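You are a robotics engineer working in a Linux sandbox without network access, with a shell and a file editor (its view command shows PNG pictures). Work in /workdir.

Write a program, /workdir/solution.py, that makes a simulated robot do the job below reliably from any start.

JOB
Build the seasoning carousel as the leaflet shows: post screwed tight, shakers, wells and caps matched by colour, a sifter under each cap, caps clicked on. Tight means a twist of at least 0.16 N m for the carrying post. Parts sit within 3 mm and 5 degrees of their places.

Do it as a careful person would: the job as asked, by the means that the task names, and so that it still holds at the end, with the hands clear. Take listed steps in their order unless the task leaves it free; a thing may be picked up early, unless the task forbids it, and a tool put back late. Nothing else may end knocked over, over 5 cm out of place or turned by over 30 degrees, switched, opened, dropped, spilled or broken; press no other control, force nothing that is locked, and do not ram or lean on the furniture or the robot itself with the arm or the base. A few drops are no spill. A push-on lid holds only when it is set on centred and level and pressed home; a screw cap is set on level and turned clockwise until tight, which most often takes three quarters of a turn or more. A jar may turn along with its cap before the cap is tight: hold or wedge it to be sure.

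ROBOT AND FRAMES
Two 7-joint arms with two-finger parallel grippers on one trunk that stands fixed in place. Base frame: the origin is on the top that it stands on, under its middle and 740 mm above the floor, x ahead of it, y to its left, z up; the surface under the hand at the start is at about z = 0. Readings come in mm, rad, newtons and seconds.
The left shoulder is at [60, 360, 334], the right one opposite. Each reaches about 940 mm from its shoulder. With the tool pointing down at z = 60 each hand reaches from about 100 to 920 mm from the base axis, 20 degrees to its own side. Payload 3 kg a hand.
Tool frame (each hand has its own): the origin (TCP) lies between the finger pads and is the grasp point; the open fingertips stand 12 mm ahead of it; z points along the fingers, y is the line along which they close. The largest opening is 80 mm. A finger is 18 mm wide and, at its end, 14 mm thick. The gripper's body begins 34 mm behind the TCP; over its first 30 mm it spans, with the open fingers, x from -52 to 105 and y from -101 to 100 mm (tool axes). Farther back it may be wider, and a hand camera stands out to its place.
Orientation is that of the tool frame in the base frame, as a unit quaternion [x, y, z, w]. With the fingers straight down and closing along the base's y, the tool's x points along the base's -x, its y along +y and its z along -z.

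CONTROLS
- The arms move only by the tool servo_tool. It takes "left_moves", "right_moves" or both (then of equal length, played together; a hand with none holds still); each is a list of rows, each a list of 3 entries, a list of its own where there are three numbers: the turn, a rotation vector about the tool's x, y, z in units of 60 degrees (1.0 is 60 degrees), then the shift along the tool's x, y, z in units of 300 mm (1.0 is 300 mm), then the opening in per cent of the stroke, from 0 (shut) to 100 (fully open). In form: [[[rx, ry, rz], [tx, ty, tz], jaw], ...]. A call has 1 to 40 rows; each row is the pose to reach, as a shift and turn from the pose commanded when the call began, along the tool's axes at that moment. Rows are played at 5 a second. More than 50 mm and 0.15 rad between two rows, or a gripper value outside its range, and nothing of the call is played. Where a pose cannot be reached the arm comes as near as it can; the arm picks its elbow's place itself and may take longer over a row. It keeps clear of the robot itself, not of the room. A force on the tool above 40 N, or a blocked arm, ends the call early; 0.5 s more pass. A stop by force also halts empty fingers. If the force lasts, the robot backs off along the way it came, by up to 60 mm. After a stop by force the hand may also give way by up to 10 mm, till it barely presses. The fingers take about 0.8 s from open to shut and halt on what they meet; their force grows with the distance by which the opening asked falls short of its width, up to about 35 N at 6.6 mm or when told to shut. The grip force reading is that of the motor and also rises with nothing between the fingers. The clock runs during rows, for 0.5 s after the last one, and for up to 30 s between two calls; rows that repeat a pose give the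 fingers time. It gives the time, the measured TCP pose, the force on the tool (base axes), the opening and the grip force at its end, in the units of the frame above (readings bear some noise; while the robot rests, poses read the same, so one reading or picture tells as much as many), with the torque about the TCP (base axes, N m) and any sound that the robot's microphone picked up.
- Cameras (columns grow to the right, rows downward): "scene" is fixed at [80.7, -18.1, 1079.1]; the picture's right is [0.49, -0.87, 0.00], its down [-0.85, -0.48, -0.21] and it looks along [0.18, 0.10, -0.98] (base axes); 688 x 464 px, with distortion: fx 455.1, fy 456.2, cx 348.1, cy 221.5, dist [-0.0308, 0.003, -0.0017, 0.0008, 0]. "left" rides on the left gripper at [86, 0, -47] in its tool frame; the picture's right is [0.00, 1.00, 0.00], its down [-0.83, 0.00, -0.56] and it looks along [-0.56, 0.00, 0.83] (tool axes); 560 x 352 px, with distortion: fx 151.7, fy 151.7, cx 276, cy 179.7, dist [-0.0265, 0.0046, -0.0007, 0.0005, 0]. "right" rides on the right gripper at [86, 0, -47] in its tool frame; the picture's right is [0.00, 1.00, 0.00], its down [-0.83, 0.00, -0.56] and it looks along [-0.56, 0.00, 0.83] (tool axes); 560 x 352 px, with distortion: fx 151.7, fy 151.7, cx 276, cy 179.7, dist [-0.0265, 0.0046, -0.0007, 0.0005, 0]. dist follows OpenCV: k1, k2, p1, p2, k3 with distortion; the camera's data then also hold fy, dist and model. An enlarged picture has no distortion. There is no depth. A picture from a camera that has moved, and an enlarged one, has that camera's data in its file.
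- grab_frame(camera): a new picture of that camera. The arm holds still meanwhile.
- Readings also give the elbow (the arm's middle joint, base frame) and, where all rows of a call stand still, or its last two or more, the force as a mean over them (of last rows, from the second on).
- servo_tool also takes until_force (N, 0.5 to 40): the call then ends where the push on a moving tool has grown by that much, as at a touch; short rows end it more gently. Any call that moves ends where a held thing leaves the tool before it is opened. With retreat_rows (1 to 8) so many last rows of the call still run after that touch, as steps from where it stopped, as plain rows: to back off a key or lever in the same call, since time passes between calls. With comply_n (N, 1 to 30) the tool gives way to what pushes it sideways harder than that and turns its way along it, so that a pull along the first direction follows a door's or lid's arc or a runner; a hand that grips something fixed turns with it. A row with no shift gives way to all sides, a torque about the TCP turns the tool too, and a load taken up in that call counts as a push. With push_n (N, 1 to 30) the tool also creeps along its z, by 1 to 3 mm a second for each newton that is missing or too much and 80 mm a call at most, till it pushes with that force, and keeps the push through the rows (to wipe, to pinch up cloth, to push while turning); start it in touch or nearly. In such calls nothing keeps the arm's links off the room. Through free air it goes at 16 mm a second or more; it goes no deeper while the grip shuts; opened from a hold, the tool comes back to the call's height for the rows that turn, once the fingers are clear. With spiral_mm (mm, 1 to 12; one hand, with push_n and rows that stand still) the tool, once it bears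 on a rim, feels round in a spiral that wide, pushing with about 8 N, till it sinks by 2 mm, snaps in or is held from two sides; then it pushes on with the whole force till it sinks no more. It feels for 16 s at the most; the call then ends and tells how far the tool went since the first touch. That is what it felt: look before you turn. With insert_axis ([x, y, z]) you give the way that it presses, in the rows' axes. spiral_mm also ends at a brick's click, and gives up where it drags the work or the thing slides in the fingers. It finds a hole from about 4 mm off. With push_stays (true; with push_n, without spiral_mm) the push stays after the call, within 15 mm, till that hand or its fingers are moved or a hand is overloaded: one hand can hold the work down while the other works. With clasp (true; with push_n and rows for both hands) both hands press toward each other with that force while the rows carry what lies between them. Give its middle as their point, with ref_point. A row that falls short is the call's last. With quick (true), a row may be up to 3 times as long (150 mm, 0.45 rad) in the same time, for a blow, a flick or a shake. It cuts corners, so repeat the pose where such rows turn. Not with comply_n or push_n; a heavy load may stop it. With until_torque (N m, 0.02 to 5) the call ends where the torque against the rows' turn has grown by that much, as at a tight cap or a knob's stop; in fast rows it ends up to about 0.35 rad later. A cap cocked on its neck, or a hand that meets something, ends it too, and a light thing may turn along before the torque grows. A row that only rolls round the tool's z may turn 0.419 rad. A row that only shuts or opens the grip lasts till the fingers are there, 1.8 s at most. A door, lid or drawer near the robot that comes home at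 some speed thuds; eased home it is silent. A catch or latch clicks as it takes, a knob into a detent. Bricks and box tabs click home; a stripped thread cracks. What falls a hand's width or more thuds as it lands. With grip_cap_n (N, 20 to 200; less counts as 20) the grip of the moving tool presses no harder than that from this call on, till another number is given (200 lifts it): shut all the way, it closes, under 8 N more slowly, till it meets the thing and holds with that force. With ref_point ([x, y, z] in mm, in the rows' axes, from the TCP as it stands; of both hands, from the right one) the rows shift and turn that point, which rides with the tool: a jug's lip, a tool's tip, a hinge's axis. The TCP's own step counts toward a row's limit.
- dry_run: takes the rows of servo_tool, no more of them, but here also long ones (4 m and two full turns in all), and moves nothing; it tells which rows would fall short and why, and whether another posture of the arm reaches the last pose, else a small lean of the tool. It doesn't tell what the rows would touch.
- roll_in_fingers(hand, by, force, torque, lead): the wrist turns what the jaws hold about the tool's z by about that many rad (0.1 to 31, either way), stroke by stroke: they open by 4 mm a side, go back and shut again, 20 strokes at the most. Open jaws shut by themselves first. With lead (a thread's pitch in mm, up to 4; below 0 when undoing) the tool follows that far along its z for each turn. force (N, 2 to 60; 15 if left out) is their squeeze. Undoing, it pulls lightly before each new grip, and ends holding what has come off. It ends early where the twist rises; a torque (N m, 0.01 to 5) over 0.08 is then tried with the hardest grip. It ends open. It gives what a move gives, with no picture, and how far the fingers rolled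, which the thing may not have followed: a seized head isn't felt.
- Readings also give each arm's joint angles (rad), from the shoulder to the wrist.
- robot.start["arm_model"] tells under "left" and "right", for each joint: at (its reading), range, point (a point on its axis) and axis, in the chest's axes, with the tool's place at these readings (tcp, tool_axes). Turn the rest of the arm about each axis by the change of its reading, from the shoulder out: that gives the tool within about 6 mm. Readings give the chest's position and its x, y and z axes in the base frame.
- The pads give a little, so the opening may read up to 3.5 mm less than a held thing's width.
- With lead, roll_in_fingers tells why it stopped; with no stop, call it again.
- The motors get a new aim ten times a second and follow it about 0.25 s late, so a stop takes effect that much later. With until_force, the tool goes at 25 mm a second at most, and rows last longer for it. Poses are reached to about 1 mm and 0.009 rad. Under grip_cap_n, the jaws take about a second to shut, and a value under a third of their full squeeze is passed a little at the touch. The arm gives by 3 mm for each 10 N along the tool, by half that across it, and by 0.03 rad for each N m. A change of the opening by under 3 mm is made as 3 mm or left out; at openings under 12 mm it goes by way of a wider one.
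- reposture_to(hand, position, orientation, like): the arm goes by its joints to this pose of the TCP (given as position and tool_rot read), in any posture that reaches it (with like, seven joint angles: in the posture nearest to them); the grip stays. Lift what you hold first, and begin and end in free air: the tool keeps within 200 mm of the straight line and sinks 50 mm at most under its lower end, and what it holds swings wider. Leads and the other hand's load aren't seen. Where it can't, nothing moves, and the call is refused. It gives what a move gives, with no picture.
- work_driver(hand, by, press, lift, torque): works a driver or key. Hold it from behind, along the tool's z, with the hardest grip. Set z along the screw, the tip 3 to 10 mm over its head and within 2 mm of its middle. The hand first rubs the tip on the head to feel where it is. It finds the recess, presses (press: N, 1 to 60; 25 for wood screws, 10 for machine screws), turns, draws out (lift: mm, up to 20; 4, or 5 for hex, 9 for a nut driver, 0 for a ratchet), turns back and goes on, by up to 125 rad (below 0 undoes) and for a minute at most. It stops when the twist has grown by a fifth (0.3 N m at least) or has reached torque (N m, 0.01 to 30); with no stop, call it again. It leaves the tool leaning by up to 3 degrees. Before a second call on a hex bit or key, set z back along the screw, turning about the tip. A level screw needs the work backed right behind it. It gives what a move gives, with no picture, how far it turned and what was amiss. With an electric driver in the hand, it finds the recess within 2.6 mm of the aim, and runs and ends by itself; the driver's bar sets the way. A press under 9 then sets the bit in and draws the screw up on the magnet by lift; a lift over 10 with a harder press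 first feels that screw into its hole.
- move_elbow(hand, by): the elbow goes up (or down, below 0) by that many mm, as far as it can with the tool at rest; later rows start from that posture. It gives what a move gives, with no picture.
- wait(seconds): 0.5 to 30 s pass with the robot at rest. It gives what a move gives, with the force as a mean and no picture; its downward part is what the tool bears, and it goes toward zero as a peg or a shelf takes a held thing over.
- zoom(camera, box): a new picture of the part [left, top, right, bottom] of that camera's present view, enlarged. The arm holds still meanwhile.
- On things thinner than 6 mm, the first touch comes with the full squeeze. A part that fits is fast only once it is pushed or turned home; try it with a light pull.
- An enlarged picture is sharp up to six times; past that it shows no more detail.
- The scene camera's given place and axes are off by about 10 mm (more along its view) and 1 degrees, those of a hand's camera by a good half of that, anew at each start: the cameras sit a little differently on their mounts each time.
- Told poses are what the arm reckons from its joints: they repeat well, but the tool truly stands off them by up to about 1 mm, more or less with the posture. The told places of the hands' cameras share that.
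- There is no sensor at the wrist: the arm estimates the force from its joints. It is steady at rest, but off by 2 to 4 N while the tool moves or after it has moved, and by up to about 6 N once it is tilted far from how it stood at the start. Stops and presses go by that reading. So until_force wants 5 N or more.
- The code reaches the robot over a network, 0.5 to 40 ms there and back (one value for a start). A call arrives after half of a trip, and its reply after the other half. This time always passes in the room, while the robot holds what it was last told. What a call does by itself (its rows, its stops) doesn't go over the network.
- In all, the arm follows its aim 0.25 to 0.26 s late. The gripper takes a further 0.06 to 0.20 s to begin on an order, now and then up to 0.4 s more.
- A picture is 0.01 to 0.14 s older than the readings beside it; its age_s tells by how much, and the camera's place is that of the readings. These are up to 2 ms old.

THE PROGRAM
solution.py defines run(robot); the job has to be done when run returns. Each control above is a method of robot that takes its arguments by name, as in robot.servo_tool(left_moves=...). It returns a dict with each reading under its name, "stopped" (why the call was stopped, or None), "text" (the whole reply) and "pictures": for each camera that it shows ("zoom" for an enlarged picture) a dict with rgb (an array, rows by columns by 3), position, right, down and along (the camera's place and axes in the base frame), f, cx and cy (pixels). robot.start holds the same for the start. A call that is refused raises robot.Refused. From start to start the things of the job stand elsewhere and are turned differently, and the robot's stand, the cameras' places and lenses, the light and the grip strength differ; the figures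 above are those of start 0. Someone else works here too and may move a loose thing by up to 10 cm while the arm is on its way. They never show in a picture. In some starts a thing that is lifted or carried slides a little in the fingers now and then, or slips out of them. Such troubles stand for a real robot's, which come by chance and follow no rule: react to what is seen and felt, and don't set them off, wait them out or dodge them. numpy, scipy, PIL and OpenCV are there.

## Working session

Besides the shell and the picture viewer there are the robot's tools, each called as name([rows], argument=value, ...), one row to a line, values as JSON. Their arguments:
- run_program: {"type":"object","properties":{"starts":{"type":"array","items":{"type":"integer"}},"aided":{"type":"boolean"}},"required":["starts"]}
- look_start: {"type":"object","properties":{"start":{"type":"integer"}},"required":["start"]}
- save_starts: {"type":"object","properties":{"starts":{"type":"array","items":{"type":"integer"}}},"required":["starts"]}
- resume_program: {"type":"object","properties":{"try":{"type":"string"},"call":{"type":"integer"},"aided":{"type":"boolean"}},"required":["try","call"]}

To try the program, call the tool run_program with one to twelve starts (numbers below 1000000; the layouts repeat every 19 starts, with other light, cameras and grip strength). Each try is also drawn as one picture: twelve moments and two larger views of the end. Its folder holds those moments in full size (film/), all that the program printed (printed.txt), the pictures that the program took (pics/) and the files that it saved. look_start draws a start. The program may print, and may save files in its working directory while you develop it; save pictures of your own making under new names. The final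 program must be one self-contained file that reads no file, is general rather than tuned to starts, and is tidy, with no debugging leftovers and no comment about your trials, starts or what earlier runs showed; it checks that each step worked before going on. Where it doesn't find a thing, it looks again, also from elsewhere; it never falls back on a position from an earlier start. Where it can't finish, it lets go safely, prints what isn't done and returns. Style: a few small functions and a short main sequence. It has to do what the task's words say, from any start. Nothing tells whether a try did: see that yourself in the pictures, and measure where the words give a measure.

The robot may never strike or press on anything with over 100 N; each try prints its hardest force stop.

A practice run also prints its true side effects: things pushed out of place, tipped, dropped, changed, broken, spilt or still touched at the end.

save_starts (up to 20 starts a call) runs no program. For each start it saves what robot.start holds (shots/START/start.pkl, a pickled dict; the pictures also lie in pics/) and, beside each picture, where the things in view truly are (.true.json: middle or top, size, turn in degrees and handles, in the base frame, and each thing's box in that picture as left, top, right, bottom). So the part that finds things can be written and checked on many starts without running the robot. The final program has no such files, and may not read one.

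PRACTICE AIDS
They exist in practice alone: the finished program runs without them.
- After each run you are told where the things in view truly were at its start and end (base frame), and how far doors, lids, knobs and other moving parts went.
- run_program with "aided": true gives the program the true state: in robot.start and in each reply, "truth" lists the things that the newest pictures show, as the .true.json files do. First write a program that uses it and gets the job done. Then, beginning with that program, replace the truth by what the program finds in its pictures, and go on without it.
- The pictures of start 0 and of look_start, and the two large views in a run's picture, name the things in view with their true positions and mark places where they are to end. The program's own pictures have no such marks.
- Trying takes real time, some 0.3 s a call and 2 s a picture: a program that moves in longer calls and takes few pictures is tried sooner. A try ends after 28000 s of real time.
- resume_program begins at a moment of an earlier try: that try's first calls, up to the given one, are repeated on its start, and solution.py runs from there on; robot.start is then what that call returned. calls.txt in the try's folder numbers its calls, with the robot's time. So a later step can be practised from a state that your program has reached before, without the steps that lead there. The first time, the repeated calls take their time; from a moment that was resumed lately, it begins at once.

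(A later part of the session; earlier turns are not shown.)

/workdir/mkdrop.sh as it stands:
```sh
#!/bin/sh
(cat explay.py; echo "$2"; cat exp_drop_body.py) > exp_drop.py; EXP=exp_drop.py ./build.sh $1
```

```bash
cd /workdir && for f in build.sh exphead.py exp.py explay.py exp_drop_body.py mkdrop.sh lg.sh ovm.sh simall.sh sim.py tmp/ts.py tmp/ts1.py tmp/ts2.py edit.py; do echo "=== $f"; cat $f; done; ls runs | tail -40
```

```text
=== build.sh
#!/bin/sh
cd /workdir
if [ "$1" = final ]; then cat src/[a-z]_*.py > solution.py
else
  cat src/[a-y]_*.py exphead.py > solution.py
  if [ -n "$1" ]; then python -c "
import base64,pickle
b=open('$1','rb').read(); print('import base64; RESUME = pickle.loads(base64.b64decode(%r))' % base64.b64encode(b))" >> solution.py
  python -c "import pickle; print('resume at call', pickle.load(open('$1','rb'))['calls'])"
  else echo "RESUME = None" >> solution.py; fi
  cat ${EXP:-exp.py} >> solution.py
fi
python -m py_compile solution.py
=== exphead.py


import pickle, time, traceback, os
np.set_printoptions(precision=2, suppress=True, linewidth=200)
LOG = open('log.txt', 'w'); STATE = dict(calls=0, n=0, t=0.0); os.makedirs('ov', exist_ok=True)
def note(*a):
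    print('%4d %5.0f' % (STATE['calls'], STATE['t']), *a, file=LOG, flush=True)
def extra(r):
    return ' | '.join(l for l in r['text'].split('\n') if l and not l.startswith(('left_', 'right_', 'time_s', 'chest', 'head pan')) and 'joints allow a turn' not in l)
def overlay(view, things, tag):
    im = (255 * (view.picture['rgb'][..., ::-1] / 255.) ** 0.6).astype(np.uint8)
    for t in things:
        p, n, s = outline_pixels(view, *t)
        for u in p[s][::2]:
            if np.abs(u).max() < 3000: cv2.circle(im, (int(u[0] * 16), int(u[1] * 16)), 8, (255, 0, 255), -1, cv2.LINE_AA, 4)
    STATE['n'] += 1; name = '%03d_%s' % (STATE['n'], tag.replace(' ', '_'))
    cv2.putText(im, name, (4, 14), 0, .5, (0, 255, 255)); cv2.imwrite('ov/%s.jpg' % name, im)
    pickle.dump((dict(view.picture), view.eye, view.axes, [(tuple(t[0]),) + tuple(t[1:]) for t in things]), open('ov/%s.pkl' % name, 'wb'))
    return STATE['n']
_call = Rig.call
def call(self, control, **a):
    STATE['calls'] += 1
    try: r = _call(self, control, **a)
    except Trouble as e:
        note('REFUSED', e); raise
    STATE['t'] = r.get('time_s', STATE['t'])
    if control == 'zoom': STATE['truth'] = r.get('truth')
    opts = {k: v for k, v in a.items() if not k.endswith('_moves') and k != 'hand'}
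    h = a.get('hand') or ('left' if 'left_moves' in a else 'right')
    if control in ('roll_in_fingers',) or (r['stopped'] and opts.get('until_force') != TOUCH) or (control == 'servo_tool' and (extra(r) and not r['stopped'] or 'sound' in r['text'] or 'push_n' in opts or 'until_torque' in opts)) or (control == 'reposture_to' and 'sound' in r['text']):
        note('   ', control, h, opts if control != 'reposture_to' else '', self.point(h), 'F', np.array(r[h + '_ft_force']), 'T', np.array(r[h + '_ft_torque']), 'w', self.width(h), extra(r)[:400])
    return r
Rig.call = call
def spy(name, after):
    f = globals()[name]
    def g(*a, **k):
        t = time.time()
        try: r = f(*a, **k)
        except Trouble as e:
            note('!!', name, e); raise
        after(r, time.time() - t, *a, **k); return r
    globals()[name] = g
_fit = fit_outlines
def fit_outlines(*a, **k):
    r = _fit(*a, **k); STATE['q'] = r[1]; return r
_locate = locate
def locate(view, part, *a, **k):
    was = part.base.copy()
    try: r = _locate(view, part, *a, **k)
    except Trouble as e:
        note('!! locate', part, was, 'q %.2f' % STATE['q'], '#%d' % overlay(view, [(part.kind.close_outline, was, UP)], 'LOST ' + str(part))); raise
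    note(' loc', part, r.round(1), 'd', (r - was).round(1), 'q %.2f' % STATE['q'], '#%d' % overlay(view, [(part.kind.close_outline, r, UP)], str(part))); return r
_fit_hold = fit_hold
def fit_hold(view, h0, point, axes):
    h, q = _fit_hold(view, h0, point, axes)
    n = overlay(view, [(h.part.kind.close_outline, point + axes @ h.base, axes @ h.axis())], 'hold ' + str(h.part))
    up = h0.axis(); fr = tool_axes(0, h0.lean); d = fr @ (h.base - h0.base); tr = ''
    mid = point + axes @ (h0.base + up * h0.part.kind.height / 2)
    T = STATE.get('truth'); T = T.get('things', T) if isinstance(T, dict) else T
    if T:
        t = min(T, key=lambda t: norm(np.array(t.get('centre', [9e9] * 3)) - mid) + 100 * (h0.part.kind.name not in t['name'].split()[-1]))
        tr = 'TRUE (%s) tilt %s' % (' '.join('%.1f' % x for x in fr @ ((np.array(t['centre']) - mid) @ axes)), t.get('tilt'))
    pickle.dump((flat(h0.part), h0.base, h0.lean, point, axes, tr), open('ov/%03d.hold' % n, 'wb'))
    note(' hold', h.part, np.r_[d, h.lean - h0.lean].round(1), 'at', (point + axes @ h.base).round(1), 'q %.2f' % q, '#%d' % n, tr)
    return h, q
_mark = mark_edges
def mark_edges(view, h, point, axes):
    n = overlay(view, [(h.part.kind.close_outline, point + axes @ h.base, axes @ h.axis())], 'ref ' + str(h.part))
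    pickle.dump((flat(h.part), h.base, h.lean, point, axes, ''), open('ov/%03d.hold' % n, 'wb'))
    r = _mark(view, h, point, axes); note('ref', h.part, len(r.marks[0]), '#%d' % n); return r
spy('plan_move', lambda r, t, rig, part, goal: note('PLAN', part, part.base.round(), '->', goal.round(), r and '%s %d cost %.1f' % (r.hand, r.hold.lean, r.cost), '%.1fs' % t))
spy('lower', lambda r, t, rig, hand, base, *a: note(' lower', (held_base(rig, hand) - base).round(1), 'w', rig.width(hand)))
spy('fit_part', lambda *a: None)
spy('get_ready', lambda *a: None)
spy('free_hand', lambda *a: None)
spy('calibrate', lambda r, t, rig, hand, foot: note('CAL', hand, rig.mount[hand][:3], np.degrees(rig.mount[hand][3:]), foot.base))
spy('survey', lambda r, t, rig, *a: note('SURVEY', rig.room.right, rig.room.left, np.array(rig.room.leaflet), [(str(p), *p.base[:2].round().astype(int).tolist()) for p in rig.room.parts if not p.mounted], '%.0fs' % t))
KINDS = {k.name: k for k in (FOOT, WELL) + LOOSE_KINDS}
def flat(p): return (p.kind.name, p.base, p.colour, p.mounted)
def unflat(t): return Part(KINDS[t[0]], *t[1:])
def keep_state(rig, name):
    pickle.dump(dict(parts=[flat(p) for p in rig.room.parts], room=(rig.room.right, rig.room.left, rig.room.leaflet), mount=rig.mount, calls=STATE['calls'],
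                     lens={h: tuple(l) for h, l in rig.lens.items()}, jaw=rig.jaw, hold={h: o and (flat(o.part), o.base, o.lean, o.marks) for h, o in rig.hold.items()},
                     read={k: v for k, v in rig.read.items() if k not in ('pictures', 'arm_model')}), open(name + '.pkl', 'wb'))
def restore(robot, s):
    rig = Rig.__new__(Rig); rig.robot = robot; rig.read = dict(s['read']); rig.room = Room(); rig.random = np.random.default_rng(1); rig.snaps = 0; rig.shunned = {h: [] for h in HANDS}
    rig.room.right, rig.room.left, rig.room.leaflet = s['room']; rig.room.clutter = 0.0; rig.room.surveyed = True; rig.room.parts = [unflat(t) for t in s['parts']]
    rig.mount, rig.jaw, rig.lens = s['mount'], s['jaw'], {h: Lens(*l) for h, l in s['lens'].items()}
    rig.hold = {h: o and Hold(unflat(o[0]), *o[1:]) for h, o in s['hold'].items()}; STATE['calls'] = s['calls']
    return rig
=== exp.py

def run(robot):
    rig = restore(robot, RESUME) if RESUME else Rig(robot)
    try:
        if not RESUME: persist(3, get_ready, rig)
        for k, (kind, colour) in enumerate(STEPS):
            if rig.room.find(kind, colour, mounted=True): continue
            keep_state(rig, 'state%02d' % k); note('STEP', k, kind.name, colour)
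            persist(7, fit_part, rig, kind, colour)
        keep_state(rig, 'state%02d' % (k + 1))
        note('DONE'); print('done')
    except Exception:
        note(traceback.format_exc()[-500:]); print('failed'); keep_state(rig, 'failed')
    stand_clear(rig)
=== explay.py
LAYOUTS={0: {'room': (-432.0, 804.0, (536.43990400192, 236.0143995200064, 0.020000000000000684, 460.0)), 'parts': [('foot', [299.7596398094547, 189.3315217452076, 0.0], '', True), ('turntable', [380.0, -26.0, 0.0], '', False), ('cap', [132.0, -9.0, 0.0], 'red', False), ('cap', [123.0, -190.0, 0.0], 'blue', False), ('cap', [159.0, -94.0, 0.0], 'green', False), ('bearing', [306.0, -247.0, 0.0], '', False), ('cap', [128.0, 99.0, 0.0], 'yellow', False), ('cap', [218.0, -214.0, 0.0], 'black', False), ('sifter', [298.0, 540.0, 0.0], '', False), ('sifter', [188.0, 260.0, 0.0], '', False), ('sifter', [164.0, 458.0, 0.0], '', False), ('sifter', [97.0, 617.0, 0.0], '', False), ('shaker', [292.0, 329.0, 0.0], 'red', False), ('sifter', [113.0, 244.0, 0.0], '', False), ('shaker', [289.0, 439.0, 0.0], 'green', False), ('shaker', [409.0, 363.0, 0.0], 'blue', False), ('shaker', [369.0, 579.0, 0.0], 'black', False), ('shaker', [312.0, 651.0, 0.0], 'yellow', False), ('post', [390.0, -247.0, 0.0], '', False)]}, 1: {'room': (-808.0, 416.0, (544.7920039990478, -155.23980006665477, -0.09999999999999942, 460.0)), 'parts': [('foot', [300.0315499486748, -210.32373534856498, 0.0], '', True), ('turntable', [380.0, -425.0, 0.0], '', False), ('cap', [181.0, -323.0, 0.0], 'yellow', False), ('cap', [212.0, -417.0, 0.0], 'red', False), ('cap', [158.0, -568.0, 0.0], 'blue', False), ('cap', [132.0, -643.0, 0.0], 'black', False), ('sifter', [299.0, -87.0, 0.0], '', False), ('sifter', [151.0, 190.0, 0.0], '', False), ('sifter', [176.0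, -32.0, 0.0], '', False), ('sifter', [285.0, 152.0, 0.0], '', False), ('sifter', [131.0, 64.0, 0.0], '', False), ('cap', [114.0, -462.0, 0.0], 'green', False), ('shaker', [286.0, 82.0, 0.0], 'black', False), ('shaker', [401.0, -74.0, 0.0], 'red', False), ('shaker', [407.0, 31.0, 0.0], 'blue', False), ('shaker', [328.0, 8.0, 0.0], 'green', False), ('shaker', [361.0, 239.0, 0.0], 'yellow', False), ('post', [373.0, -634.0, 0.0], '', False), ('bearing', [299.0, -631.0, 0.0], '', False)]}, 2: {'room': (-820.0, 404.0, (501.13992400151994, -68.01139962000507, -0.01999999999999935, 460.0)), 'parts': [('foot', [301.2039333125851, -210.6034858333296, 0.0], '', True), ('turntable', [414.0, -428.0, 0.0], '', False), ('cap', [197.0, -384.0, 0.0], 'red', False), ('cap', [140.0, -593.0, 0.0], 'blue', False), ('cap', [135.0, -230.0, 0.0], 'yellow', False), ('cap', [123.0, -484.0, 0.0], 'green', False), ('sifter', [290.0, -63.0, 0.0], '', False), ('cap', [218.0, -703.0, 0.0], 'black', False), ('sifter', [225.0, 71.0, 0.0], '', False), ('sifter', [173.0, -94.0, 0.0], '', False), ('sifter', [214.0, -28.0, 0.0], '', False), ('sifter', [108.0, 212.0, 0.0], '', False), ('shaker', [340.0, 35.0, 0.0], 'green', False), ('shaker', [411.0, -161.0, 0.0], 'red', False), ('shaker', [402.0, 117.0, 0.0], 'black', False), ('shaker', [423.0, 16.0, 0.0], 'blue', False), ('shaker', [298.0, 239.0, 0.0], 'yellow', False), ('post', [430.0, -644.0, 0.0], '', False), ('bearing', [336.0, -648.0, 0.0], '', False)]}, 3: {'room': (-424.0, 796.0, (541.0199320013601, 310.01019966000456, 0.020000000000000684, 460.0)), 'parts': [('foot', [301.41386833096306, 190.57091686875333, 0.0], '', True), ('turntable', [452.0, -36.0, 0.0], '', False), ('cap', [258.0, 36.0, 0.0], 'red', False), ('cap', [132.0, 192.0, 0.0], 'yellow',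 False), ('cap', [142.0, -30.0, 0.0], 'green', False), ('cap', [177.0, -171.0, 0.0], 'blue', False), ('sifter', [271.0, 555.0, 0.0], '', False), ('cap', [207.0, -247.0, 0.0], 'black', False), ('sifter', [188.0, 463.0, 0.0], '', False), ('sifter', [133.0, 557.0, 0.0], '', False), ('sifter', [211.0, 341.0, 0.0], '', False), ('sifter', [166.0, 266.0, 0.0], '', False), ('shaker', [370.0, 315.0, 0.0], 'red', False), ('shaker', [292.0, 444.0, 0.0], 'green', False), ('shaker', [416.0, 450.0, 0.0], 'blue', False), ('shaker', [448.0, 527.0, 0.0], 'black', False), ('shaker', [403.0, 662.0, 0.0], 'yellow', False), ('post', [291.0, -80.0, 0.0], '', False), ('bearing', [303.0, -224.0, 0.0], '', False)]}, 4: {'room': (-436.0, 808.0, (497.6022411012231, 419.34616670276336, -0.35999999999999965, 460.0)), 'parts': [('foot', [299.3470398674945, 190.11423114471026, 0.0], '', True), ('turntable', [379.0, -26.0, 0.0], '', False), ('cap', [177.0, 125.0, 0.0], 'yellow', False), ('cap', [178.0, -39.0, 0.0], 'green', False), ('cap', [104.0, 63.0, 0.0], 'red', False), ('cap', [139.0, -124.0, 0.0], 'blue', False), ('sifter', [221.0, 469.0, 0.0], '', False), ('sifter', [204.0, 397.0, 0.0], '', False), ('cap', [245.0, -304.0, 0.0], 'black', False), ('sifter', [189.0, 590.0, 0.0], '', False), ('sifter', [107.0, 475.0, 0.0], '', False), ('sifter', [156.0, 217.0, 0.0], '', False), ('shaker', [308.0, 579.0, 0.0], 'black', False), ('shaker', [353.0, 311.0, 0.0], 'red', False), ('shaker', [352.0, 461.0, 0.0], 'blue', False), ('shaker', [387.0, 542.0, 0.0], 'yellow', False), ('shaker', [367.0, 387.0, 0.0], 'green', False), ('post', [496.0, -191.0, 0.0], '', False), ('bearing', [302.0, -223.0, 0.0], '', False)]}, 5: {'room': (-424.0, 788.0, (564.8201079805617, 183.99460161980562, 0.06000000000000072, 460.0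)), 'parts': [('foot', [299.12614314927663, 189.5630882650088, 0.0], '', True), ('turntable', [379.0, -26.0, 0.0], '', False), ('cap', [215.0, 57.0, 0.0], 'red', False), ('cap', [184.0, -114.0, 0.0], 'green', False), ('cap', [164.0, 159.0, 0.0], 'yellow', False), ('cap', [109.0, -141.0, 0.0], 'blue', False), ('sifter', [289.0, 358.0, 0.0], '', False), ('cap', [243.0, -214.0, 0.0], 'black', False), ('sifter', [235.0, 468.0, 0.0], '', False), ('sifter', [160.0, 231.0, 0.0], '', False), ('sifter', [263.0, 636.0, 0.0], '', False), ('sifter', [127.0, 449.0, 0.0], '', False), ('shaker', [315.0, 526.0, 0.0], 'black', False), ('shaker', [379.0, 316.0, 0.0], 'red', False), ('shaker', [397.0, 496.0, 0.0], 'blue', False), ('shaker', [428.0, 401.0, 0.0], 'green', False), ('shaker', [384.0, 605.0, 0.0], 'yellow', False), ('post', [492.0, -201.0, 0.0], '', False), ('bearing', [331.0, -232.0, 0.0], '', False)]}, 6: {'room': (-568.0, 640.0, (556.1999200016, 157.01199960000534, 0.020000000000000684, 460.0)), 'parts': [('foot', [298.8469925694367, 39.86358582382348, 0.0], '', True), ('turntable', [395.0, -184.0, 0.0], '', False), ('cap', [214.0, -274.0, 0.0], 'green', False), ('cap', [138.0, -65.0, 0.0], 'yellow', False), ('cap', [348.0, -458.0, 0.0], 'black', False), ('cap', [125.0, -136.0, 0.0], 'red', False), ('sifter', [288.0, 419.0, 0.0], '', False), ('sifter', [170.0, 321.0, 0.0], '', False), ('sifter', [179.0, 202.0, 0.0], '', False), ('sifter', [264.0, 488.0, 0.0], '', False), ('cap', [109.0, -243.0, 0.0], 'blue', False), ('sifter', [110.0, 54.0, 0.0], '', False), ('shaker', [299.0, 282.0, 0.0], 'green', False), ('shaker', [349.0, 148.0, 0.0], 'red', False), ('shaker', [319.0, 353.0, 0.0], 'black', False), ('shaker', [398.0, 229.0, 0.0], 'blue', False), ('shaker', [368.0, 470.0, 0.0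], 'yellow', False), ('post', [530.0, -350.0, 0.0], '', False), ('bearing', [296.0, -376.0, 0.0], '', False)]}, 7: {'room': (-420.0, 792.0, (502.61519246630684, 377.15450949682753, -0.2799999999999996, 460.0)), 'parts': [('foot', [300.56915892482203, 188.8699988422558, 0.0], '', True), ('turntable', [395.0, -26.0, 0.0], '', False), ('cap', [188.0, 19.0, 0.0], 'red', False), ('cap', [150.0, -84.0, 0.0], 'blue', False), ('cap', [165.0, 203.0, 0.0], 'yellow', False), ('cap', [224.0, -146.0, 0.0], 'green', False), ('cap', [111.0, -222.0, 0.0], 'black', False), ('sifter', [220.0, 380.0, 0.0], '', False), ('sifter', [194.0, 449.0, 0.0], '', False), ('sifter', [163.0, 283.0, 0.0], '', False), ('sifter', [347.0, 649.0, 0.0], '', False), ('sifter', [148.0, 535.0, 0.0], '', False), ('shaker', [397.0, 314.0, 0.0], 'red', False), ('shaker', [297.0, 484.0, 0.0], 'blue', False), ('shaker', [353.0, 395.0, 0.0], 'green', False), ('shaker', [398.0, 570.0, 0.0], 'black', False), ('shaker', [417.0, 659.0, 0.0], 'yellow', False), ('post', [461.0, -206.0, 0.0], '', False), ('bearing', [342.0, -229.0, 0.0], '', False)]}, 8: {'room': (-420.0, 800.0, (531.7128342934105, 326.26865667057996, 0.08000000000000074, 460.0)), 'parts': [('foot', [299.70609203485503, 190.43018058010134, 0.0], '', True), ('turntable', [379.0, -25.0, 0.0], '', False), ('cap', [138.0, 133.0, 0.0], 'yellow', False), ('cap', [158.0, 48.0, 0.0], 'red', False), ('bearing', [313.0, -240.0, 0.0], '', False), ('cap', [125.0, -210.0, 0.0], 'black', False), ('cap', [104.0, -80.0, 0.0], 'blue', False), ('sifter', [320.0, 346.0, 0.0], '', False), ('sifter', [190.0, 461.0, 0.0], '', False), ('cap', [181.0, -76.0, 0.0], 'green', False), ('sifter', [215.0, 530.0, 0.0], '', False), ('sifter', [144.0, 261.0, 0.0], '', False), ('sifter', [128.0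, 557.0, 0.0], '', False), ('shaker', [286.0, 590.0, 0.0], 'black', False), ('shaker', [316.0, 439.0, 0.0], 'green', False), ('shaker', [431.0, 294.0, 0.0], 'red', False), ('shaker', [400.0, 504.0, 0.0], 'blue', False), ('shaker', [308.0, 665.0, 0.0], 'yellow', False), ('post', [459.0, -207.0, 0.0], '', False)]}, 9: {'room': (-812.0, 396.0, (410.71980801535943, -44.985601919897604, 0.0400000000000007, 460.0)), 'parts': [('foot', [298.0, -209.0, 0.0], '', True), ('bearing', [306.0, -612.0, 0.0], '', False), ('turntable', [426.0, -457.0, 0.0], '', False), ('post', [413.0, -612.0, 0.0], '', False), ('shaker', [344.0, 81.0, 0.0], 'blue', False), ('shaker', [424.0, 227.0, 0.0], 'yellow', False), ('shaker', [316.0, -74.0, 0.0], 'red', False), ('shaker', [345.0, 182.0, 0.0], 'black', False), ('shaker', [296.0, 10.0, 0.0], 'green', False), ('sifter', [168.0, -181.0, 0.0], '', False), ('sifter', [203.0, -21.0, 0.0], '', False), ('sifter', [114.0, 58.0, 0.0], '', False), ('sifter', [135.0, 138.0, 0.0], '', False), ('sifter', [239.0, 101.0, 0.0], '', False), ('cap', [119.0, -508.0, 0.0], 'blue', False), ('cap', [217.0, -331.0, 0.0], 'yellow', False), ('cap', [283.0, -416.0, 0.0], 'red', False), ('cap', [188.0, -685.0, 0.0], 'black', False), ('cap', [209.0, -504.0, 0.0], 'green', False)]}, 10: {'room': (-420.0, 776.0, (472.1393236378442, 373.7420417736683, -0.23999999999999955, 460.0)), 'parts': [('foot', [299.70392266328616, 189.85454581285032, 0.0], '', True), ('turntable', [435.0, -29.0, 0.0], '', False), ('cap', [115.0, 169.0, 0.0], 'yellow', False), ('cap', [140.0, 27.0, 0.0], 'red', False), ('cap', [140.0, -72.0, 0.0], 'green', False), ('cap', [223.0, -178.0, 0.0], 'blue', False), ('sifter', [181.0, 379.0, 0.0], '', False), ('sifter', [160.0, 296.0, 0.0], '', False), ('bearing',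 [336.0, -196.0, 0.0], '', False), ('cap', [195.0, -257.0, 0.0], 'black', False), ('sifter', [122.0, 535.0, 0.0], '', False), ('sifter', [213.0, 613.0, 0.0], '', False), ('sifter', [141.0, 451.0, 0.0], '', False), ('shaker', [302.0, 322.0, 0.0], 'red', False), ('shaker', [312.0, 590.0, 0.0], 'black', False), ('shaker', [305.0, 394.0, 0.0], 'green', False), ('shaker', [311.0, 464.0, 0.0], 'blue', False), ('shaker', [431.0, 653.0, 0.0], 'yellow', False), ('post', [510.0, -184.0, 0.0], '', False)]}, 11: {'room': (-432.0, 784.0, (508.05057611958443, 382.5162461517973, -0.2999999999999996, 470.0)), 'parts': [('foot', [298.0, 188.0, 0.0], '', True), ('bearing', [333.0, -211.0, 0.0], '', False), ('turntable', [452.0, -29.0, 0.0], '', False), ('post', [411.0, -228.0, 0.0], '', False), ('shaker', [395.0, 385.0, 0.0], 'blue', False), ('shaker', [291.0, 618.0, 0.0], 'yellow', False), ('shaker', [309.0, 305.0, 0.0], 'red', False), ('shaker', [340.0, 537.0, 0.0], 'black', False), ('shaker', [332.0, 426.0, 0.0], 'green', False), ('sifter', [186.0, 263.0, 0.0], '', False), ('sifter', [244.0, 376.0, 0.0], '', False), ('sifter', [117.0, 459.0, 0.0], '', False), ('sifter', [154.0, 566.0, 0.0], '', False), ('sifter', [167.0, 637.0, 0.0], '', False), ('cap', [219.0, 37.0, 0.0], 'blue', False), ('cap', [124.0, 173.0, 0.0], 'yellow', False), ('cap', [306.0, 307.0, 0.0], 'red', False), ('cap', [178.0, -103.0, 0.0], 'black', False), ('cap', [134.0, -178.0, 0.0], 'green', False)]}, 12: {'room': (-424.0, 780.0, (478.92064788337, 343.03239028116633, -0.05999999999999939, 460.0)), 'parts': [('foot', [297.0, 190.0, 0.0], '', True), ('turntable', [384.0, -25.0, 0.0], '', False), ('cap', [174.0, -170.0, 0.0], 'blue', False), ('cap', [125.0, -6.0, 0.0], 'red', False), ('cap', [215.0, -32.0, 0.0], 'green',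 False), ('cap', [185.0, 70.0, 0.0], 'yellow', False), ('cap', [238.0, -257.0, 0.0], 'black', False), ('sifter', [224.0, 530.0, 0.0], '', False), ('bearing', [321.0, -216.0, 0.0], '', False), ('sifter', [131.0, 511.0, 0.0], '', False), ('shaker', [354.0, 509.0, 0.0], 'black', False), ('sifter', [220.0, 309.0, 0.0], '', False), ('sifter', [295.0, 438.0, 0.0], '', False), ('sifter', [145.0, 248.0, 0.0], '', False), ('shaker', [399.0, 414.0, 0.0], 'blue', False), ('shaker', [395.0, 307.0, 0.0], 'red', False), ('shaker', [309.0, 338.0, 0.0], 'green', False), ('shaker', [312.0, 613.0, 0.0], 'yellow', False), ('post', [451.0, -191.0, 0.0], '', False)]}, 13: {'room': (-856.0, 404.0, (423.32044796416136, -29.033595520238926, 0.0400000000000007, 460.0)), 'parts': [('foot', [300.2857621587592, -210.2046950922569, 0.0], '', True), ('turntable', [380.0, -425.0, 0.0], '', False), ('cap', [199.0, -340.0, 0.0], 'red', False), ('cap', [144.0, -261.0, 0.0], 'yellow', False), ('bearing', [300.0, -638.0, 0.0], '', False), ('cap', [169.0, -692.0, 0.0], 'black', False), ('cap', [179.0, -518.0, 0.0], 'green', False), ('sifter', [257.0, 80.0, 0.0], '', False), ('sifter', [194.0, -95.0, 0.0], '', False), ('cap', [98.0, -515.0, 0.0], 'blue', False), ('sifter', [96.0, -49.0, 0.0], '', False), ('sifter', [111.0, 136.0, 0.0], '', False), ('sifter', [108.0, 36.0, 0.0], '', False), ('shaker', [331.0, 85.0, 0.0], 'blue', False), ('shaker', [297.0, -98.0, 0.0], 'red', False), ('shaker', [343.0, 172.0, 0.0], 'black', False), ('shaker', [367.0, 11.0, 0.0], 'green', False), ('shaker', [321.0, 258.0, 0.0], 'yellow', False), ('post', [435.0, -626.0, 0.0], '', False)]}, 14: {'room': (-528.0, 692.0, (543.9202879769608, 193.9784028798464, 0.0400000000000007, 460.0)), 'parts': [('foot', [299.93561274141894, 90.07838231510219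, 0.0], '', True), ('turntable', [392.0, -126.0, 0.0], '', False), ('cap', [206.0, -28.0, 0.0], 'yellow', False), ('cap', [135.0, -98.0, 0.0], 'red', False), ('cap', [221.0, -150.0, 0.0], 'green', False), ('cap', [122.0, -200.0, 0.0], 'blue', False), ('bearing', [323.0, -300.0, 0.0], '', False), ('sifter', [331.0, 466.0, 0.0], '', False), ('cap', [291.0, -399.0, 0.0], 'black', False), ('sifter', [151.0, 283.0, 0.0], '', False), ('sifter', [167.0, 220.0, 0.0], '', False), ('sifter', [302.0, 556.0, 0.0], '', False), ('sifter', [179.0, 153.0, 0.0], '', False), ('shaker', [420.0, 314.0, 0.0], 'blue', False), ('shaker', [429.0, 215.0, 0.0], 'red', False), ('shaker', [336.0, 327.0, 0.0], 'green', False), ('shaker', [407.0, 480.0, 0.0], 'black', False), ('shaker', [422.0, 396.0, 0.0], 'yellow', False), ('post', [396.0, -336.0, 0.0], '', False)]}, 15: {'room': (-728.0, 520.0, (475.0, 63.0, 6.661338147750939e-16, 460.0)), 'parts': [('foot', [299.65733790568464, -110.03188259094996, 0.0], '', True), ('turntable', [398.0, -336.0, 0.0], '', False), ('cap', [164.0, -227.0, 0.0], 'yellow', False), ('cap', [235.0, -315.0, 0.0], 'red', False), ('cap', [108.0, -478.0, 0.0], 'blue', False), ('bearing', [303.0, -514.0, 0.0], '', False), ('cap', [236.0, -434.0, 0.0], 'green', False), ('sifter', [340.0, 152.0, 0.0], '', False), ('cap', [149.0, -568.0, 0.0], 'black', False), ('sifter', [142.0, 233.0, 0.0], '', False), ('sifter', [173.0, 317.0, 0.0], '', False), ('sifter', [115.0, 74.0, 0.0], '', False), ('sifter', [134.0, -86.0, 0.0], '', False), ('shaker', [392.0, 29.0, 0.0], 'red', False), ('shaker', [328.0, 226.0, 0.0], 'black', False), ('shaker', [411.0, 155.0, 0.0], 'blue', False), ('shaker', [312.0, 63.0, 0.0], 'green', False), ('shaker', [333.0, 368.0, 0.0], 'yellow', False), ('post',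 [396.0, -534.0, 0.0], '', False)]}, 16: {'room': (-412.0, 792.0, (510.7281438629333, 380.92359520342706, -0.1999999999999995, 460.0)), 'parts': [('foot', [299.6116064866047, 190.30497221049822, 0.0], '', True), ('turntable', [435.0, -26.0, 0.0], '', False), ('cap', [182.0, 154.0, 0.0], 'yellow', False), ('cap', [186.0, 41.0, 0.0], 'red', False), ('cap', [179.0, -69.0, 0.0], 'green', False), ('bearing', [328.0, -227.0, 0.0], '', False), ('cap', [144.0, -198.0, 0.0], 'blue', False), ('cap', [233.0, -243.0, 0.0], 'black', False), ('sifter', [273.0, 479.0, 0.0], '', False), ('sifter', [229.0, 303.0, 0.0], '', False), ('sifter', [166.0, 464.0, 0.0], '', False), ('sifter', [138.0, 623.0, 0.0], '', False), ('sifter', [141.0, 225.0, 0.0], '', False), ('shaker', [310.0, 580.0, 0.0], 'black', False), ('shaker', [389.0, 326.0, 0.0], 'red', False), ('shaker', [292.0, 382.0, 0.0], 'green', False), ('shaker', [344.0, 477.0, 0.0], 'blue', False), ('shaker', [382.0, 573.0, 0.0], 'yellow', False), ('post', [419.0, -239.0, 0.0], '', False)]}, 17: {'room': (-740.0, 508.0, (554.5201279897605, -101.99040127993173, -0.03999999999999937, 460.0)), 'parts': [('foot', [300.85352571098065, -110.0613999289043, 0.0], '', True), ('turntable', [392.0, -329.0, 0.0], '', False), ('cap', [188.0, -234.0, 0.0], 'yellow', False), ('cap', [189.0, -317.0, 0.0], 'red', False), ('cap', [217.0, -409.0, 0.0], 'green', False), ('bearing', [333.0, -512.0, 0.0], '', False), ('cap', [162.0, -567.0, 0.0], 'black', False), ('cap', [143.0, -443.0, 0.0], 'blue', False), ('sifter', [241.0, 144.0, 0.0], '', False), ('sifter', [169.0, 120.0, 0.0], '', False), ('sifter', [205.0, 233.0, 0.0], '', False), ('sifter', [101.0, 59.0, 0.0], '', False), ('sifter', [183.0, -51.0, 0.0], '', False), ('shaker', [392.0, 163.0, 0.0], 'blue',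 False), ('shaker', [383.0, 23.0, 0.0], 'green', False), ('shaker', [446.0, -92.0, 0.0], 'red', False), ('shaker', [434.0, 269.0, 0.0], 'black', False), ('shaker', [386.0, 359.0, 0.0], 'yellow', False), ('post', [417.0, -507.0, 0.0], '', False)]}, 18: {'room': (-432.0, 784.0, (534.4001599872005, 158.01199840008533, -0.03999999999999937, 460.0)), 'parts': [('foot', [299.72751271750565, 189.60519818556196, 0.0], '', True), ('turntable', [383.0, -29.0, 0.0], '', False), ('cap', [213.0, 34.0, 0.0], 'red', False), ('cap', [123.0, -84.0, 0.0], 'blue', False), ('cap', [182.0, 164.0, 0.0], 'yellow', False), ('cap', [211.0, -57.0, 0.0], 'green', False), ('bearing', [326.0, -222.0, 0.0], '', False), ('cap', [169.0, -199.0, 0.0], 'black', False), ('sifter', [302.0, 378.0, 0.0], '', False), ('sifter', [205.0, 376.0, 0.0], '', False), ('sifter', [187.0, 523.0, 0.0], '', False), ('sifter', [161.0, 245.0, 0.0], '', False), ('sifter', [140.0, 447.0, 0.0], '', False), ('shaker', [330.0, 309.0, 0.0], 'red', False), ('shaker', [292.0, 532.0, 0.0], 'black', False), ('shaker', [415.0, 446.0, 0.0], 'blue', False), ('shaker', [437.0, 269.0, 0.0], 'green', False), ('shaker', [374.0, 634.0, 0.0], 'yellow', False), ('post', [427.0, -203.0, 0.0], '', False)]}}
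< truncated lines 123-317 >
...space(room=room,random=np.random.default_rng(int(os.environ.get('SEED',0))))
    return d,rig,[(KINDS[k],t) for k,t in pickle.load(open(d+'/truth.pkl','rb'))]
def draw(view,kind,pose,text=''):
    im=(255*(view.picture['rgb'][...,::-1]/255.)**0.6).astype(np.uint8)
    p,n,s=outline_pixels(view,TUMBLED[kind],pose[:3]-kind.height/2*pose[3:],pose[3:])
    for u in p[s]:
        if np.abs(u).max()<3000: cv2.circle(im,(int(u[0]*16),int(u[1]*16)),6,(255,0,255),-1,cv2.LINE_AA,4)
    c=view.pixels(pose[:3]).astype(int); im=cv2.copyMakeBorder(im,200,200,200,200,0); r=int(view.scale(pose[:3])*(max(kind.radius,kind.height/2)+14))
    im=cv2.resize(im[c[1]+200-r:c[1]+200+r,c[0]+200-r:c[0]+200+r],(230,230)); cv2.putText(im,text,(3,14),0,.45,(0,255,255)); return im
def tilt(p): return np.degrees(np.arccos(np.clip(p[5],-1,1)))
=== tmp/ts1.py
exec(open('/workdir/tmp/ts.py').read())
ims=[]
for run in sys.argv[1:]:
    d,rig,T=case(run)
    for k,(kind,t) in enumerate(T):
        views=[load(f) for f in sorted(glob.glob(d+'/ov/near%02d_*.view'%k))]; c=np.array(t['centre']); t0=time.time()
        poses=np.c_[c+rig.random.normal(0,4,3)+rig.random.normal(0,7,(15000,3)),Rotation.random(15000,rig.random).apply(UP)]
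        P,S=best_poses(rig,views,kind,poses,(3,2.5,2,1.5,1,0.7,0.5))
        f=[s for p,s in zip(P,S) if p[3:]@P[0,3:]<0][:1]
        print(run,k,kind.name,len(views),'err',(P[0,:3]-c).round(1),'tilt %.0f/%d'%(tilt(P[0]),t['tilt']),'score %.2f'%S[0],'flipped',np.round(f,2),'%.0fs'%(time.time()-t0),flush=True)
        ims+=[draw(v,kind,P[0],'%s %d'%(run,k)) for v in (views[0],views[len(views)//2])]
ims+=[ims[0]*0]*(-len(ims)%6); cv2.imwrite('/workdir/tmp/m.png',np.vstack([np.hstack(ims[i:i+6]) for i in range(0,len(ims),6)]))
=== tmp/ts2.py
exec(open('/workdir/tmp/ts.py').read())
_b=best_poses
def best_poses(*a):
    global R; R=_b(*a); return R
for run in sys.argv[1:]:
    d,rig,T=case(run); room=rig.room; views=[load(f) for f in sorted(glob.glob(d+'/ov/far*.view'))]; known=list(room.parts)
    known+=[Part(CAP,np.array(b,float)) for b in {'032':[(525,533,0)],'033':[(481,481,0),(178,-38,0)]}.get(run,[])]
    for k,(kind,t) in enumerate(T):
        t0=time.time(); c=np.array(t['centre'])
        room.parts=known+[Part(o,np.array(u['centre'])-o.height/2*UP) for o,u in T if u is not t and u['tilt']<5]
        M=search_table(rig,kind,views); S=[R[1][np.argmin(norm(R[0][:,:3]-m))] for m in M]
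        print(run,k,kind.name,t['tilt'],len(views),'%.0fs'%(time.time()-t0),' '.join('%s%.2f(%d,%d,%d)'%('*'*int(norm(p-c)<15),s,*p) for p,s in zip(M,S)),flush=True)
=== edit.py
def sub(f,a,b,n=1):
    s=open(f).read(); assert a in s,(f,a); open(f,'w').write(s.replace(a,b) if n==0 else s.replace(a,b,n))
def swap(f,name,new):
    """replace top-level def/class `name`"""
    import re
    s=open(f).read(); m=re.search(r'^(def|class) %s\b'%name,s,re.M); assert m,name
    e=re.search(r'\n\n\n(?=\S)',s[m.start():]); end=m.start()+e.start()+1 if e else len(s)
    new=new.strip('\n')
    open(f,'w').write(s[:m.start()]+(new+'\n'+s[end:] if new else s[end+2:]))
022_start11
022_start12
022_start13
022_start14
022_start15
022_start16
022_start17
022_start18
022_start8
022_start9
023_start8
024_start1
024_start2
025_start1
026_start1
027_start1
027_start10
027_start5
027_start6
028_start114
028_start117
028_start118
028_start121
028_start122
028_start123
029_start125
029_start126
029_start127
029_start128
029_start129
029_start130
029_start131
029_start132
030_start125
030_start126
030_start130
030_start2
031_start132
032_start132
033_start128
```

```bash
cd /workdir && for f in exp_drop_body.py mkdrop.sh lg.sh ovm.sh simall.sh sim.py tmp/ts.py; do echo "=== $f"; cat $f; done; tail -c 600 explay.py
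```

```text
=== exp_drop_body.py
def save_view(view, name):
    pickle.dump((dict(view.picture), view.eye, view.axes), open('ov/%s.view' % name, 'wb')); cv2.imwrite('ov/%s.jpg' % name, view.picture['rgb'][..., ::-1])
def views_round(rig, point):
    hand = min(HANDS, key=lambda hand: abs(norm(point - ARM_FOOT * MIRROR[hand]) - 450)); views = []
    for yaw in range(45, 360, 90):
        with suppress(Trouble):
            look_from(rig, hand, point, 240, [-8, 0], yaw + np.array([0, -15, 15, -30, 30]))
            views.append(photograph(rig, hand, drum(point - 40 * UP, 85, 80)))
    return views
def run(robot):
    rig = restore(robot, RESUME); room = rig.room; rng = np.random.default_rng(SEED); dropped = []
    for h in HANDS: free_hand(rig, h)
    if not room.loose(): survey(rig)
    for kind, swing, where in DROPS:
        try:
            best = None
            for part in sorted(room.find(kind), key=lambda p: norm(p.base - [330, 0, 0])):
                best = min(((h, o, reaches(rig, h, o, part.base)) for h in HANDS for o in [planned_hold(part, l, False) for l in (-15, 0, 15)]), key=lambda t: t[2][1].min(initial=99))
                if len(best[2][1]): break
            hand, hold, q = best
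            pick(rig, Move(0, hand, hold, q[0][q[1].argmin()], None))
            for tries in range(8):
                if where == 'table': at = free_spots(room, part, np.array([350, rng.uniform(room.right + 250, room.left - 250), 0]))[0] + (40 + 10 * tries) * UP
                else:
                    o = room.find(FOOT, mounted=True)[0] if where == 'foot' else room.find(TURNTABLE)[0]
                    at = o.base + rng.uniform(35, 75) * heading(np.array(rng.uniform(0, 7))) + (max(s[4] for p in room.parts if norm((p.base - o.base)[:2]) < 80 and p.kind is not POST for s in p.solids()) + 40 + 8 * tries) * UP
                axes = tool_axes(np.arange(0, 360, 15), hold.lean + swing); at = at + kind.height / 2 * UP
                q = postures(hand, np.tile(at, (len(axes), 1)), axes)[0]
                if not len(q): continue
                arm, parts = rig.gaps(hand, q, load=rig.load(hand)); q = q[(arm > 5) & (parts > 8)]
                with suppress(Trouble):
                    travel(rig, hand, q[np.argsort(joint_distance(rig.joints(hand), q))][:40:14]); break
            else: raise Trouble('no drop')
            rig.set_jaw(hand, 80); rig.hold[hand] = None; rig.call('wait', seconds=4); rig.glide(hand, rig.point(hand) + 50 * UP)
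            T = [t for t in things(rig.call('grab_frame', camera=hand)) + things((park(rig, hand), rig.call('grab_frame', camera='scene'))[1]) if kind.name in t['name'].split()[-1]
                 and all(norm(np.array(t['centre']) - p.base - p.kind.height / 2 * UP) > 8 for p in room.parts) and all(norm(np.array(t['centre']) - d[1]['centre']) > 8 for d in dropped)]
            t = min(T, key=lambda t: norm(np.array(t['centre']) - at)); print(kind.name, swing, where, at.round(), t['centre'], t['tilt'], end='; ')
            dropped.append((kind, t)); room.parts.append(Part(Kind('lump', 1, [(45, 0, t['centre'][2] + 35)], Outline([], [])), np.r_[t['centre'][:2], 0], mounted=True))
        except (Trouble, ValueError) as e:
            print(kind.name, 'XX', e, end='; ')
            for h in HANDS: free_hand(rig, h)
    truth = []
    for k, (kind, t) in enumerate(dropped):
        for j, v in enumerate(views_round(rig, np.array(t['centre']) + rng.normal(0, 6, 3))): save_view(v, 'near%02d_%d' % (k, j)); seen = things(dict(truth=STATE['truth']))
        t = min([u for u in seen if u['name'] == t['name']] or [t], key=lambda u: norm(np.array(u['centre']) - t['centre'])); truth.append((kind.name, t))
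    room.parts = [p for p in room.parts if p.kind.name != 'lump']; room.clutter = 110.; k = 0
    for x, count in (330, 4), (420, 5), (250, 3):
        for y in np.linspace(room.left - 220, room.right + 220, count) + rig.random.uniform(-25, 25):
            with suppress(Trouble): save_view(overview(rig, y, x), 'far%02d' % k); k += 1
    pickle.dump(truth, open('truth.pkl', 'wb')); keep_state(rig, 'end')
=== mkdrop.sh
#!/bin/sh
(cat explay.py; echo "$2"; cat exp_drop_body.py) > exp_drop.py; EXP=exp_drop.py ./build.sh $1
=== lg.sh
#!/usr/bin/env python
"""lg.sh run [width] [all]: the log without the routine lines"""
import sys,glob,re
import numpy as np
w=int(sys.argv[2]) if len(sys.argv)>2 else 200; everything=len(sys.argv)>3
for d in sorted(glob.glob('/workdir/runs/%s*'%sys.argv[1])):
    print('==',d.split('/')[-1]); step=None
    for l in open(d+'/log.txt'):
        l=re.sub(r' +',' ',l.rstrip().replace('np.float64','')).replace('[ ','[').replace(' ]',']').replace("the force on the tool changed by as much as was asked; the commanded pose now lies on the row's line, as far along as the tool got",'TOUCH')
        l=re.sub(r"'insert_axis': \[[^\]]*\]",'',l)
        m=re.match(r' ?(\d+) (\d+) (.*)',l)
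        if not m:
            if 'Error' in l or 'Trouble:' in l or 'Lost:' in l or everything and not re.match(r' *[~^]',l): print(l[:w])
            continue
        n,t,l=m.groups(); v=[np.array(x.split(),float) for x in re.findall(r'\[([-\d. e+]+)\]',l)]; q=re.search(r' q ([\d.]+)',l); q=q and float(q.group(1))
        if not everything:
            if l.startswith('STEP'): step=n+' '+l; continue
            if l.startswith(('CAL','ref')) or l.startswith('PLAN') and 'None' in l: continue
            if l.startswith('SURVEY'): l='SURVEY %d'%l.count("('")
            if l.startswith('loc') and q>0.3 and abs(v[1]).max()<6 and abs(v[1][2])<1.2: continue
            if l.startswith('hold') and q and q>0.35 and abs(v[0][:3]).max()<2 and abs(v[0][3])<3: continue
            if l.startswith('lower') and abs(v[0][:2]).max()<1.5 and abs(v[0][2])<1.5: continue
            if l.startswith('PLAN') and 'None' not in l and float(re.search(r'cost ([\d.]+)',l).group(1))<9: continue
            if l.startswith('servo_tool') and l.endswith('heard: snap') and ' {} ' in l: l='snap '+re.search(r'F \[[^]]*\]',l).group(0)
            l=re.sub(r'T \[[^]]*\] ','',l)
            if l.startswith('servo_tool') and re.search(r'w [\d.]+ stops so far: \d+, the hardest at \d+ N$',l): continue
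            if l.startswith('snap') or l.startswith('roll') and ('torque asked' in l or 'stopped' not in l) or l.startswith('lower') and step and 'post' in step and v[0][2]<7 and abs(v[0][:2]).max()<1.5: continue
            if l.startswith('roll'): l='roll '+l[l.index('fingers rolled'):] if 'fingers rolled' in l else l
            if step: print(step); step=None
        print(n,l[:w])
=== ovm.sh
#!/bin/sh
# ovm.sh run first last [cols] [scale]
python - "$@" <<'P'
import sys,glob,os
from mont import mont
r=glob.glob('runs/%s*'%sys.argv[1])[0]; a=sys.argv[2]
if ',' in a: ks=[int(x) for x in a.split(',') if x]; rest=sys.argv[3:]
else: ks=range(int(a),int(sys.argv[3])+1); rest=sys.argv[4:]
fs=[f for f in sorted(glob.glob(r+'/ov/*.jpg')) if int(os.path.basename(f)[:3]) in ks]
mont(fs,'tmp/m.png',int(rest[0]) if rest else 3,float(rest[1]) if len(rest)>1 else 1.0)
P
=== simall.sh
#!/bin/sh
python sim.py $1 0 2 4 6 8 10 12 14 16 18 > tmp/sa.txt 2>&1 &
python sim.py $1 1 3 5 7 9 11 13 15 17 > tmp/sb.txt 2>&1
wait; sort -n tmp/sa.txt tmp/sb.txt | sed 's/array//g; s/  */ /g; s/\[ /[/g' | cut -c1-${2:-330}
=== sim.py
"""Kinematics-only rehearsal of the whole plan: sim.py seed layouts..."""
import sys, os
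os.environ['OMP_NUM_THREADS']=os.environ['OPENBLAS_NUM_THREADS']='1'
import pickle, glob, time
for f in sorted(glob.glob('/workdir/src/[a-y]_*.py')): exec(compile(open(f).read(), f, 'exec'))
np.set_printoptions(precision=2, suppress=True, linewidth=200)
KINDS={k.name:k for k in (FOOT,WELL)+LOOSE_KINDS}
class Fake:
    class Refused(Exception): pass
    def __init__(s,n):
        s.start=pickle.load(open(f'/workdir/shots/{n}/start.pkl','rb')); s.q={h:PARKED.copy() for h in HANDS}; s.w={h:80. for h in HANDS}; s.calls=0; s.grab=40
    def reply(s):
        r=dict(stopped=None,text='torque asked'); s.calls+=1
        for h in HANDS:
            p,a=tool_pose(h,s.q[h]); r.update({h+'_position':p,h+'_tool_rot':Rotation.from_matrix(a).as_quat(),h+'_joint angles':s.q[h],h+'_width':s.w[h],h+'_ft_force':np.zeros(3)})
        return r
    def reposture_to(s,hand,like,**k): s.q[hand]=np.array(like); return s.reply()
    def wait(s,**k): return s.reply()
    def servo_tool(s,left_moves=None,right_moves=None,**k):
        h='left' if left_moves else 'right'; r,t,j=(left_moves or right_moves)[-1]; p,a=tool_pose(h,s.q[h])
        s.q[h]=follow(h,s.q[h][None],(p+a@t*300)[None],(a@Rotation.from_rotvec(np.array(r)*np.pi/3).as_matrix())[None],8)[0,-1]
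        s.w[h]=j*.8 if j else s.grab; return s.reply()
LOGS=[]; S={}
def look_at(rig,hand,part):
    if not part.mounted and part.base[2]<1 and not rig.hold[hand] and S['armed'] and S['rng'].random()<S['p']:
        for _ in range(200):
            b=part.base+S['rng'].uniform(40,100)*heading(np.array(S['rng'].uniform(0,7)))
            c,r=b[None,None]+10*UP,np.array([part.kind.radius])
            if rig.room.part_gap(c,r,(part,))[0]>25 and rig.room.fixed_gap(c,r)[0]>25 and b[0]>90 and min(norm(b-p)-x for p,x in ROBOT_FEET)>r+25 and rig.room.right+60<b[1]<rig.room.left-60:
                LOGS.append('MOVED %s %s'%(part,b[:2].round())); part.base=b; raise Lost('moved')
    S['armed']=False
    return part.base
def look_at_hold(rig,hand): pass
def hold_picture(rig,hand): return rig.hold[hand],
def mark_edges(h): return h
def survey(rig): rig.room.surveyed=True
def find_wells(rig):
    t=rig.room.find(TURNTABLE,mounted=True)[0]; a=S['rng'].uniform(0,7)
    rig.room.parts+=[Part(WELL,t.base+WELL_CIRCLE*heading(np.array(a+k*2*np.pi/5)),c,True) for k,c in enumerate(COLOURS)]
def slide_on(rig,hand,seat): lower(rig,hand,seat,0.0); return True
FITTINGS={}
_pick=pick
def pick(rig,move):
    rig.robot.grab=move.hold.part.kind.width; S['armed']=True; S['moves'].append(move); _pick(rig,move)
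_put=put_down
def put_down(rig,hand,spot,p):
    part=rig.hold[hand].part; LOGS.append('aside %s %s>%s'%(part,part.base[:2].round().astype(int),spot[:2].round().astype(int))); _put(rig,hand,spot,p)
_fit=fit_part
def fit_part(rig,*a):
    try: _fit(rig,*a)
    except Trouble as e:
        if str(e)!='moved': LOGS.append('!! %s'%e)
        raise
def setup(n,seed):
    L=pickle.load(open('/workdir/tmp/layouts.pkl','rb'))[n]; robot=Fake(n); rig=Rig(robot); rig.call('wait'); room=rig.room
    room.right,room.left,room.leaflet=L['room']; room.parts=[Part(KINDS[t[0]],*t[1:]) for t in L['parts']]; room.clutter=0.; room.surveyed=True
    rig.random=np.random.default_rng(seed); S.update(rng=np.random.default_rng(seed*100+n),p=0.12*(seed>0),moves=[],armed=False); LOGS.clear(); return rig
if __name__=='__main__':
    seed=int(sys.argv[1])
    for n in map(int,sys.argv[2:]):
        rig=setup(n,seed); t=time.time(); ok='ok'
        try:
            for kind,colour in STEPS: persist(7,fit_part,rig,kind,colour)
        except Trouble as e:
            ok='FAIL %s %s %s'%(kind.name,colour,[p.base[:2].round() for p in rig.room.find(kind,colour)]); pickle.dump([(p.kind.name,p.base,p.colour,p.mounted) for p in rig.room.parts],open('/workdir/tmp/fail%d.pkl'%n,'wb'))
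        c=sorted((m.cost,m.hold.part.kind.name[:3]) for m in S['moves'])[-3:]
        print(n,ok,'%d calls %.0fs'%(rig.robot.calls,time.time()-t),' '.join('%s%.1f'%x[::-1] for x in c),'|','; '.join(dict.fromkeys(LOGS)),flush=True)
=== tmp/ts.py
import sys, os
os.environ['OMP_NUM_THREADS']=os.environ['OPENBLAS_NUM_THREADS']='1'
import pickle, glob, time, types
for f in sorted(glob.glob('/workdir/src/[a-y]_*.py')): exec(compile(open(f).read(), f, 'exec'))
np.set_printoptions(precision=2, suppress=True, linewidth=200)
KINDS={k.name:k for k in (FOOT,WELL)+LOOSE_KINDS}
def load(f):
    p,e,a=pickle.load(open(f,'rb')); v=View(p,np.zeros(6)); v.eye,v.axes=e,a; return v
def case(run):
    d=glob.glob('/workdir/runs/%s*'%run)[0]; s=pickle.load(open(d+'/end.pkl','rb')); room=Room(); room.right,room.left,room.leaflet=s['room']
    room.parts=[Part(KINDS[t[0]],*t[1:]) for t in s['parts']]
    rig=types.SimpleNamespace(room=room,random=np.random.default_rng(int(os.environ.get('SEED',0))))
    return d,rig,[(KINDS[k],t) for k,t in pickle.load(open(d+'/truth.pkl','rb'))]
def draw(view,kind,pose,text=''):
    im=(255*(view.picture['rgb'][...,::-1]/255.)**0.6).astype(np.uint8)
    p,n,s=outline_pixels(view,TUMBLED[kind],pose[:3]-kind.height/2*pose[3:],pose[3:])
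    for u in p[s]:
        if np.abs(u).max()<3000: cv2.circle(im,(int(u[0]*16),int(u[1]*16)),6,(255,0,255),-1,cv2.LINE_AA,4)
    c=view.pixels(pose[:3]).astype(int); im=cv2.copyMakeBorder(im,200,200,200,200,0); r=int(view.scale(pose[:3])*(max(kind.radius,kind.height/2)+14))
    im=cv2.resize(im[c[1]+200-r:c[1]+200+r,c[0]+200-r:c[0]+200+r],(230,230)); cv2.putText(im,text,(3,14),0,.45,(0,255,255)); return im
def tilt(p): return np.degrees(np.arccos(np.clip(p[5],-1,1)))
'centre'][:2] for t in T])
    n=min(LAYOUTS,key=lambda n:sum(min(norm(np.array([p[1][:2] for p in LAYOUTS[n]['parts']])-q)) for q in pts)); L=LAYOUTS[n]; room=rig.room
    room.right,room.left,room.leaflet=L['room']; room.parts=[Part(KINDS[k],np.array(b),c,m) for k,b,c,m in L['parts']]; room.clutter=0.; room.surveyed=True
    return rig
def true_of(rig,hand,part,near=None):
    T=[t for t in things(rig.call('grab_frame',camera=hand)) if part.kind.name in t['name'].split()[-1]]
    near=part.base if near is None else near
    return min(T,key=lambda t:norm(np.array(t['centre'][:2])-near[:2]))
```

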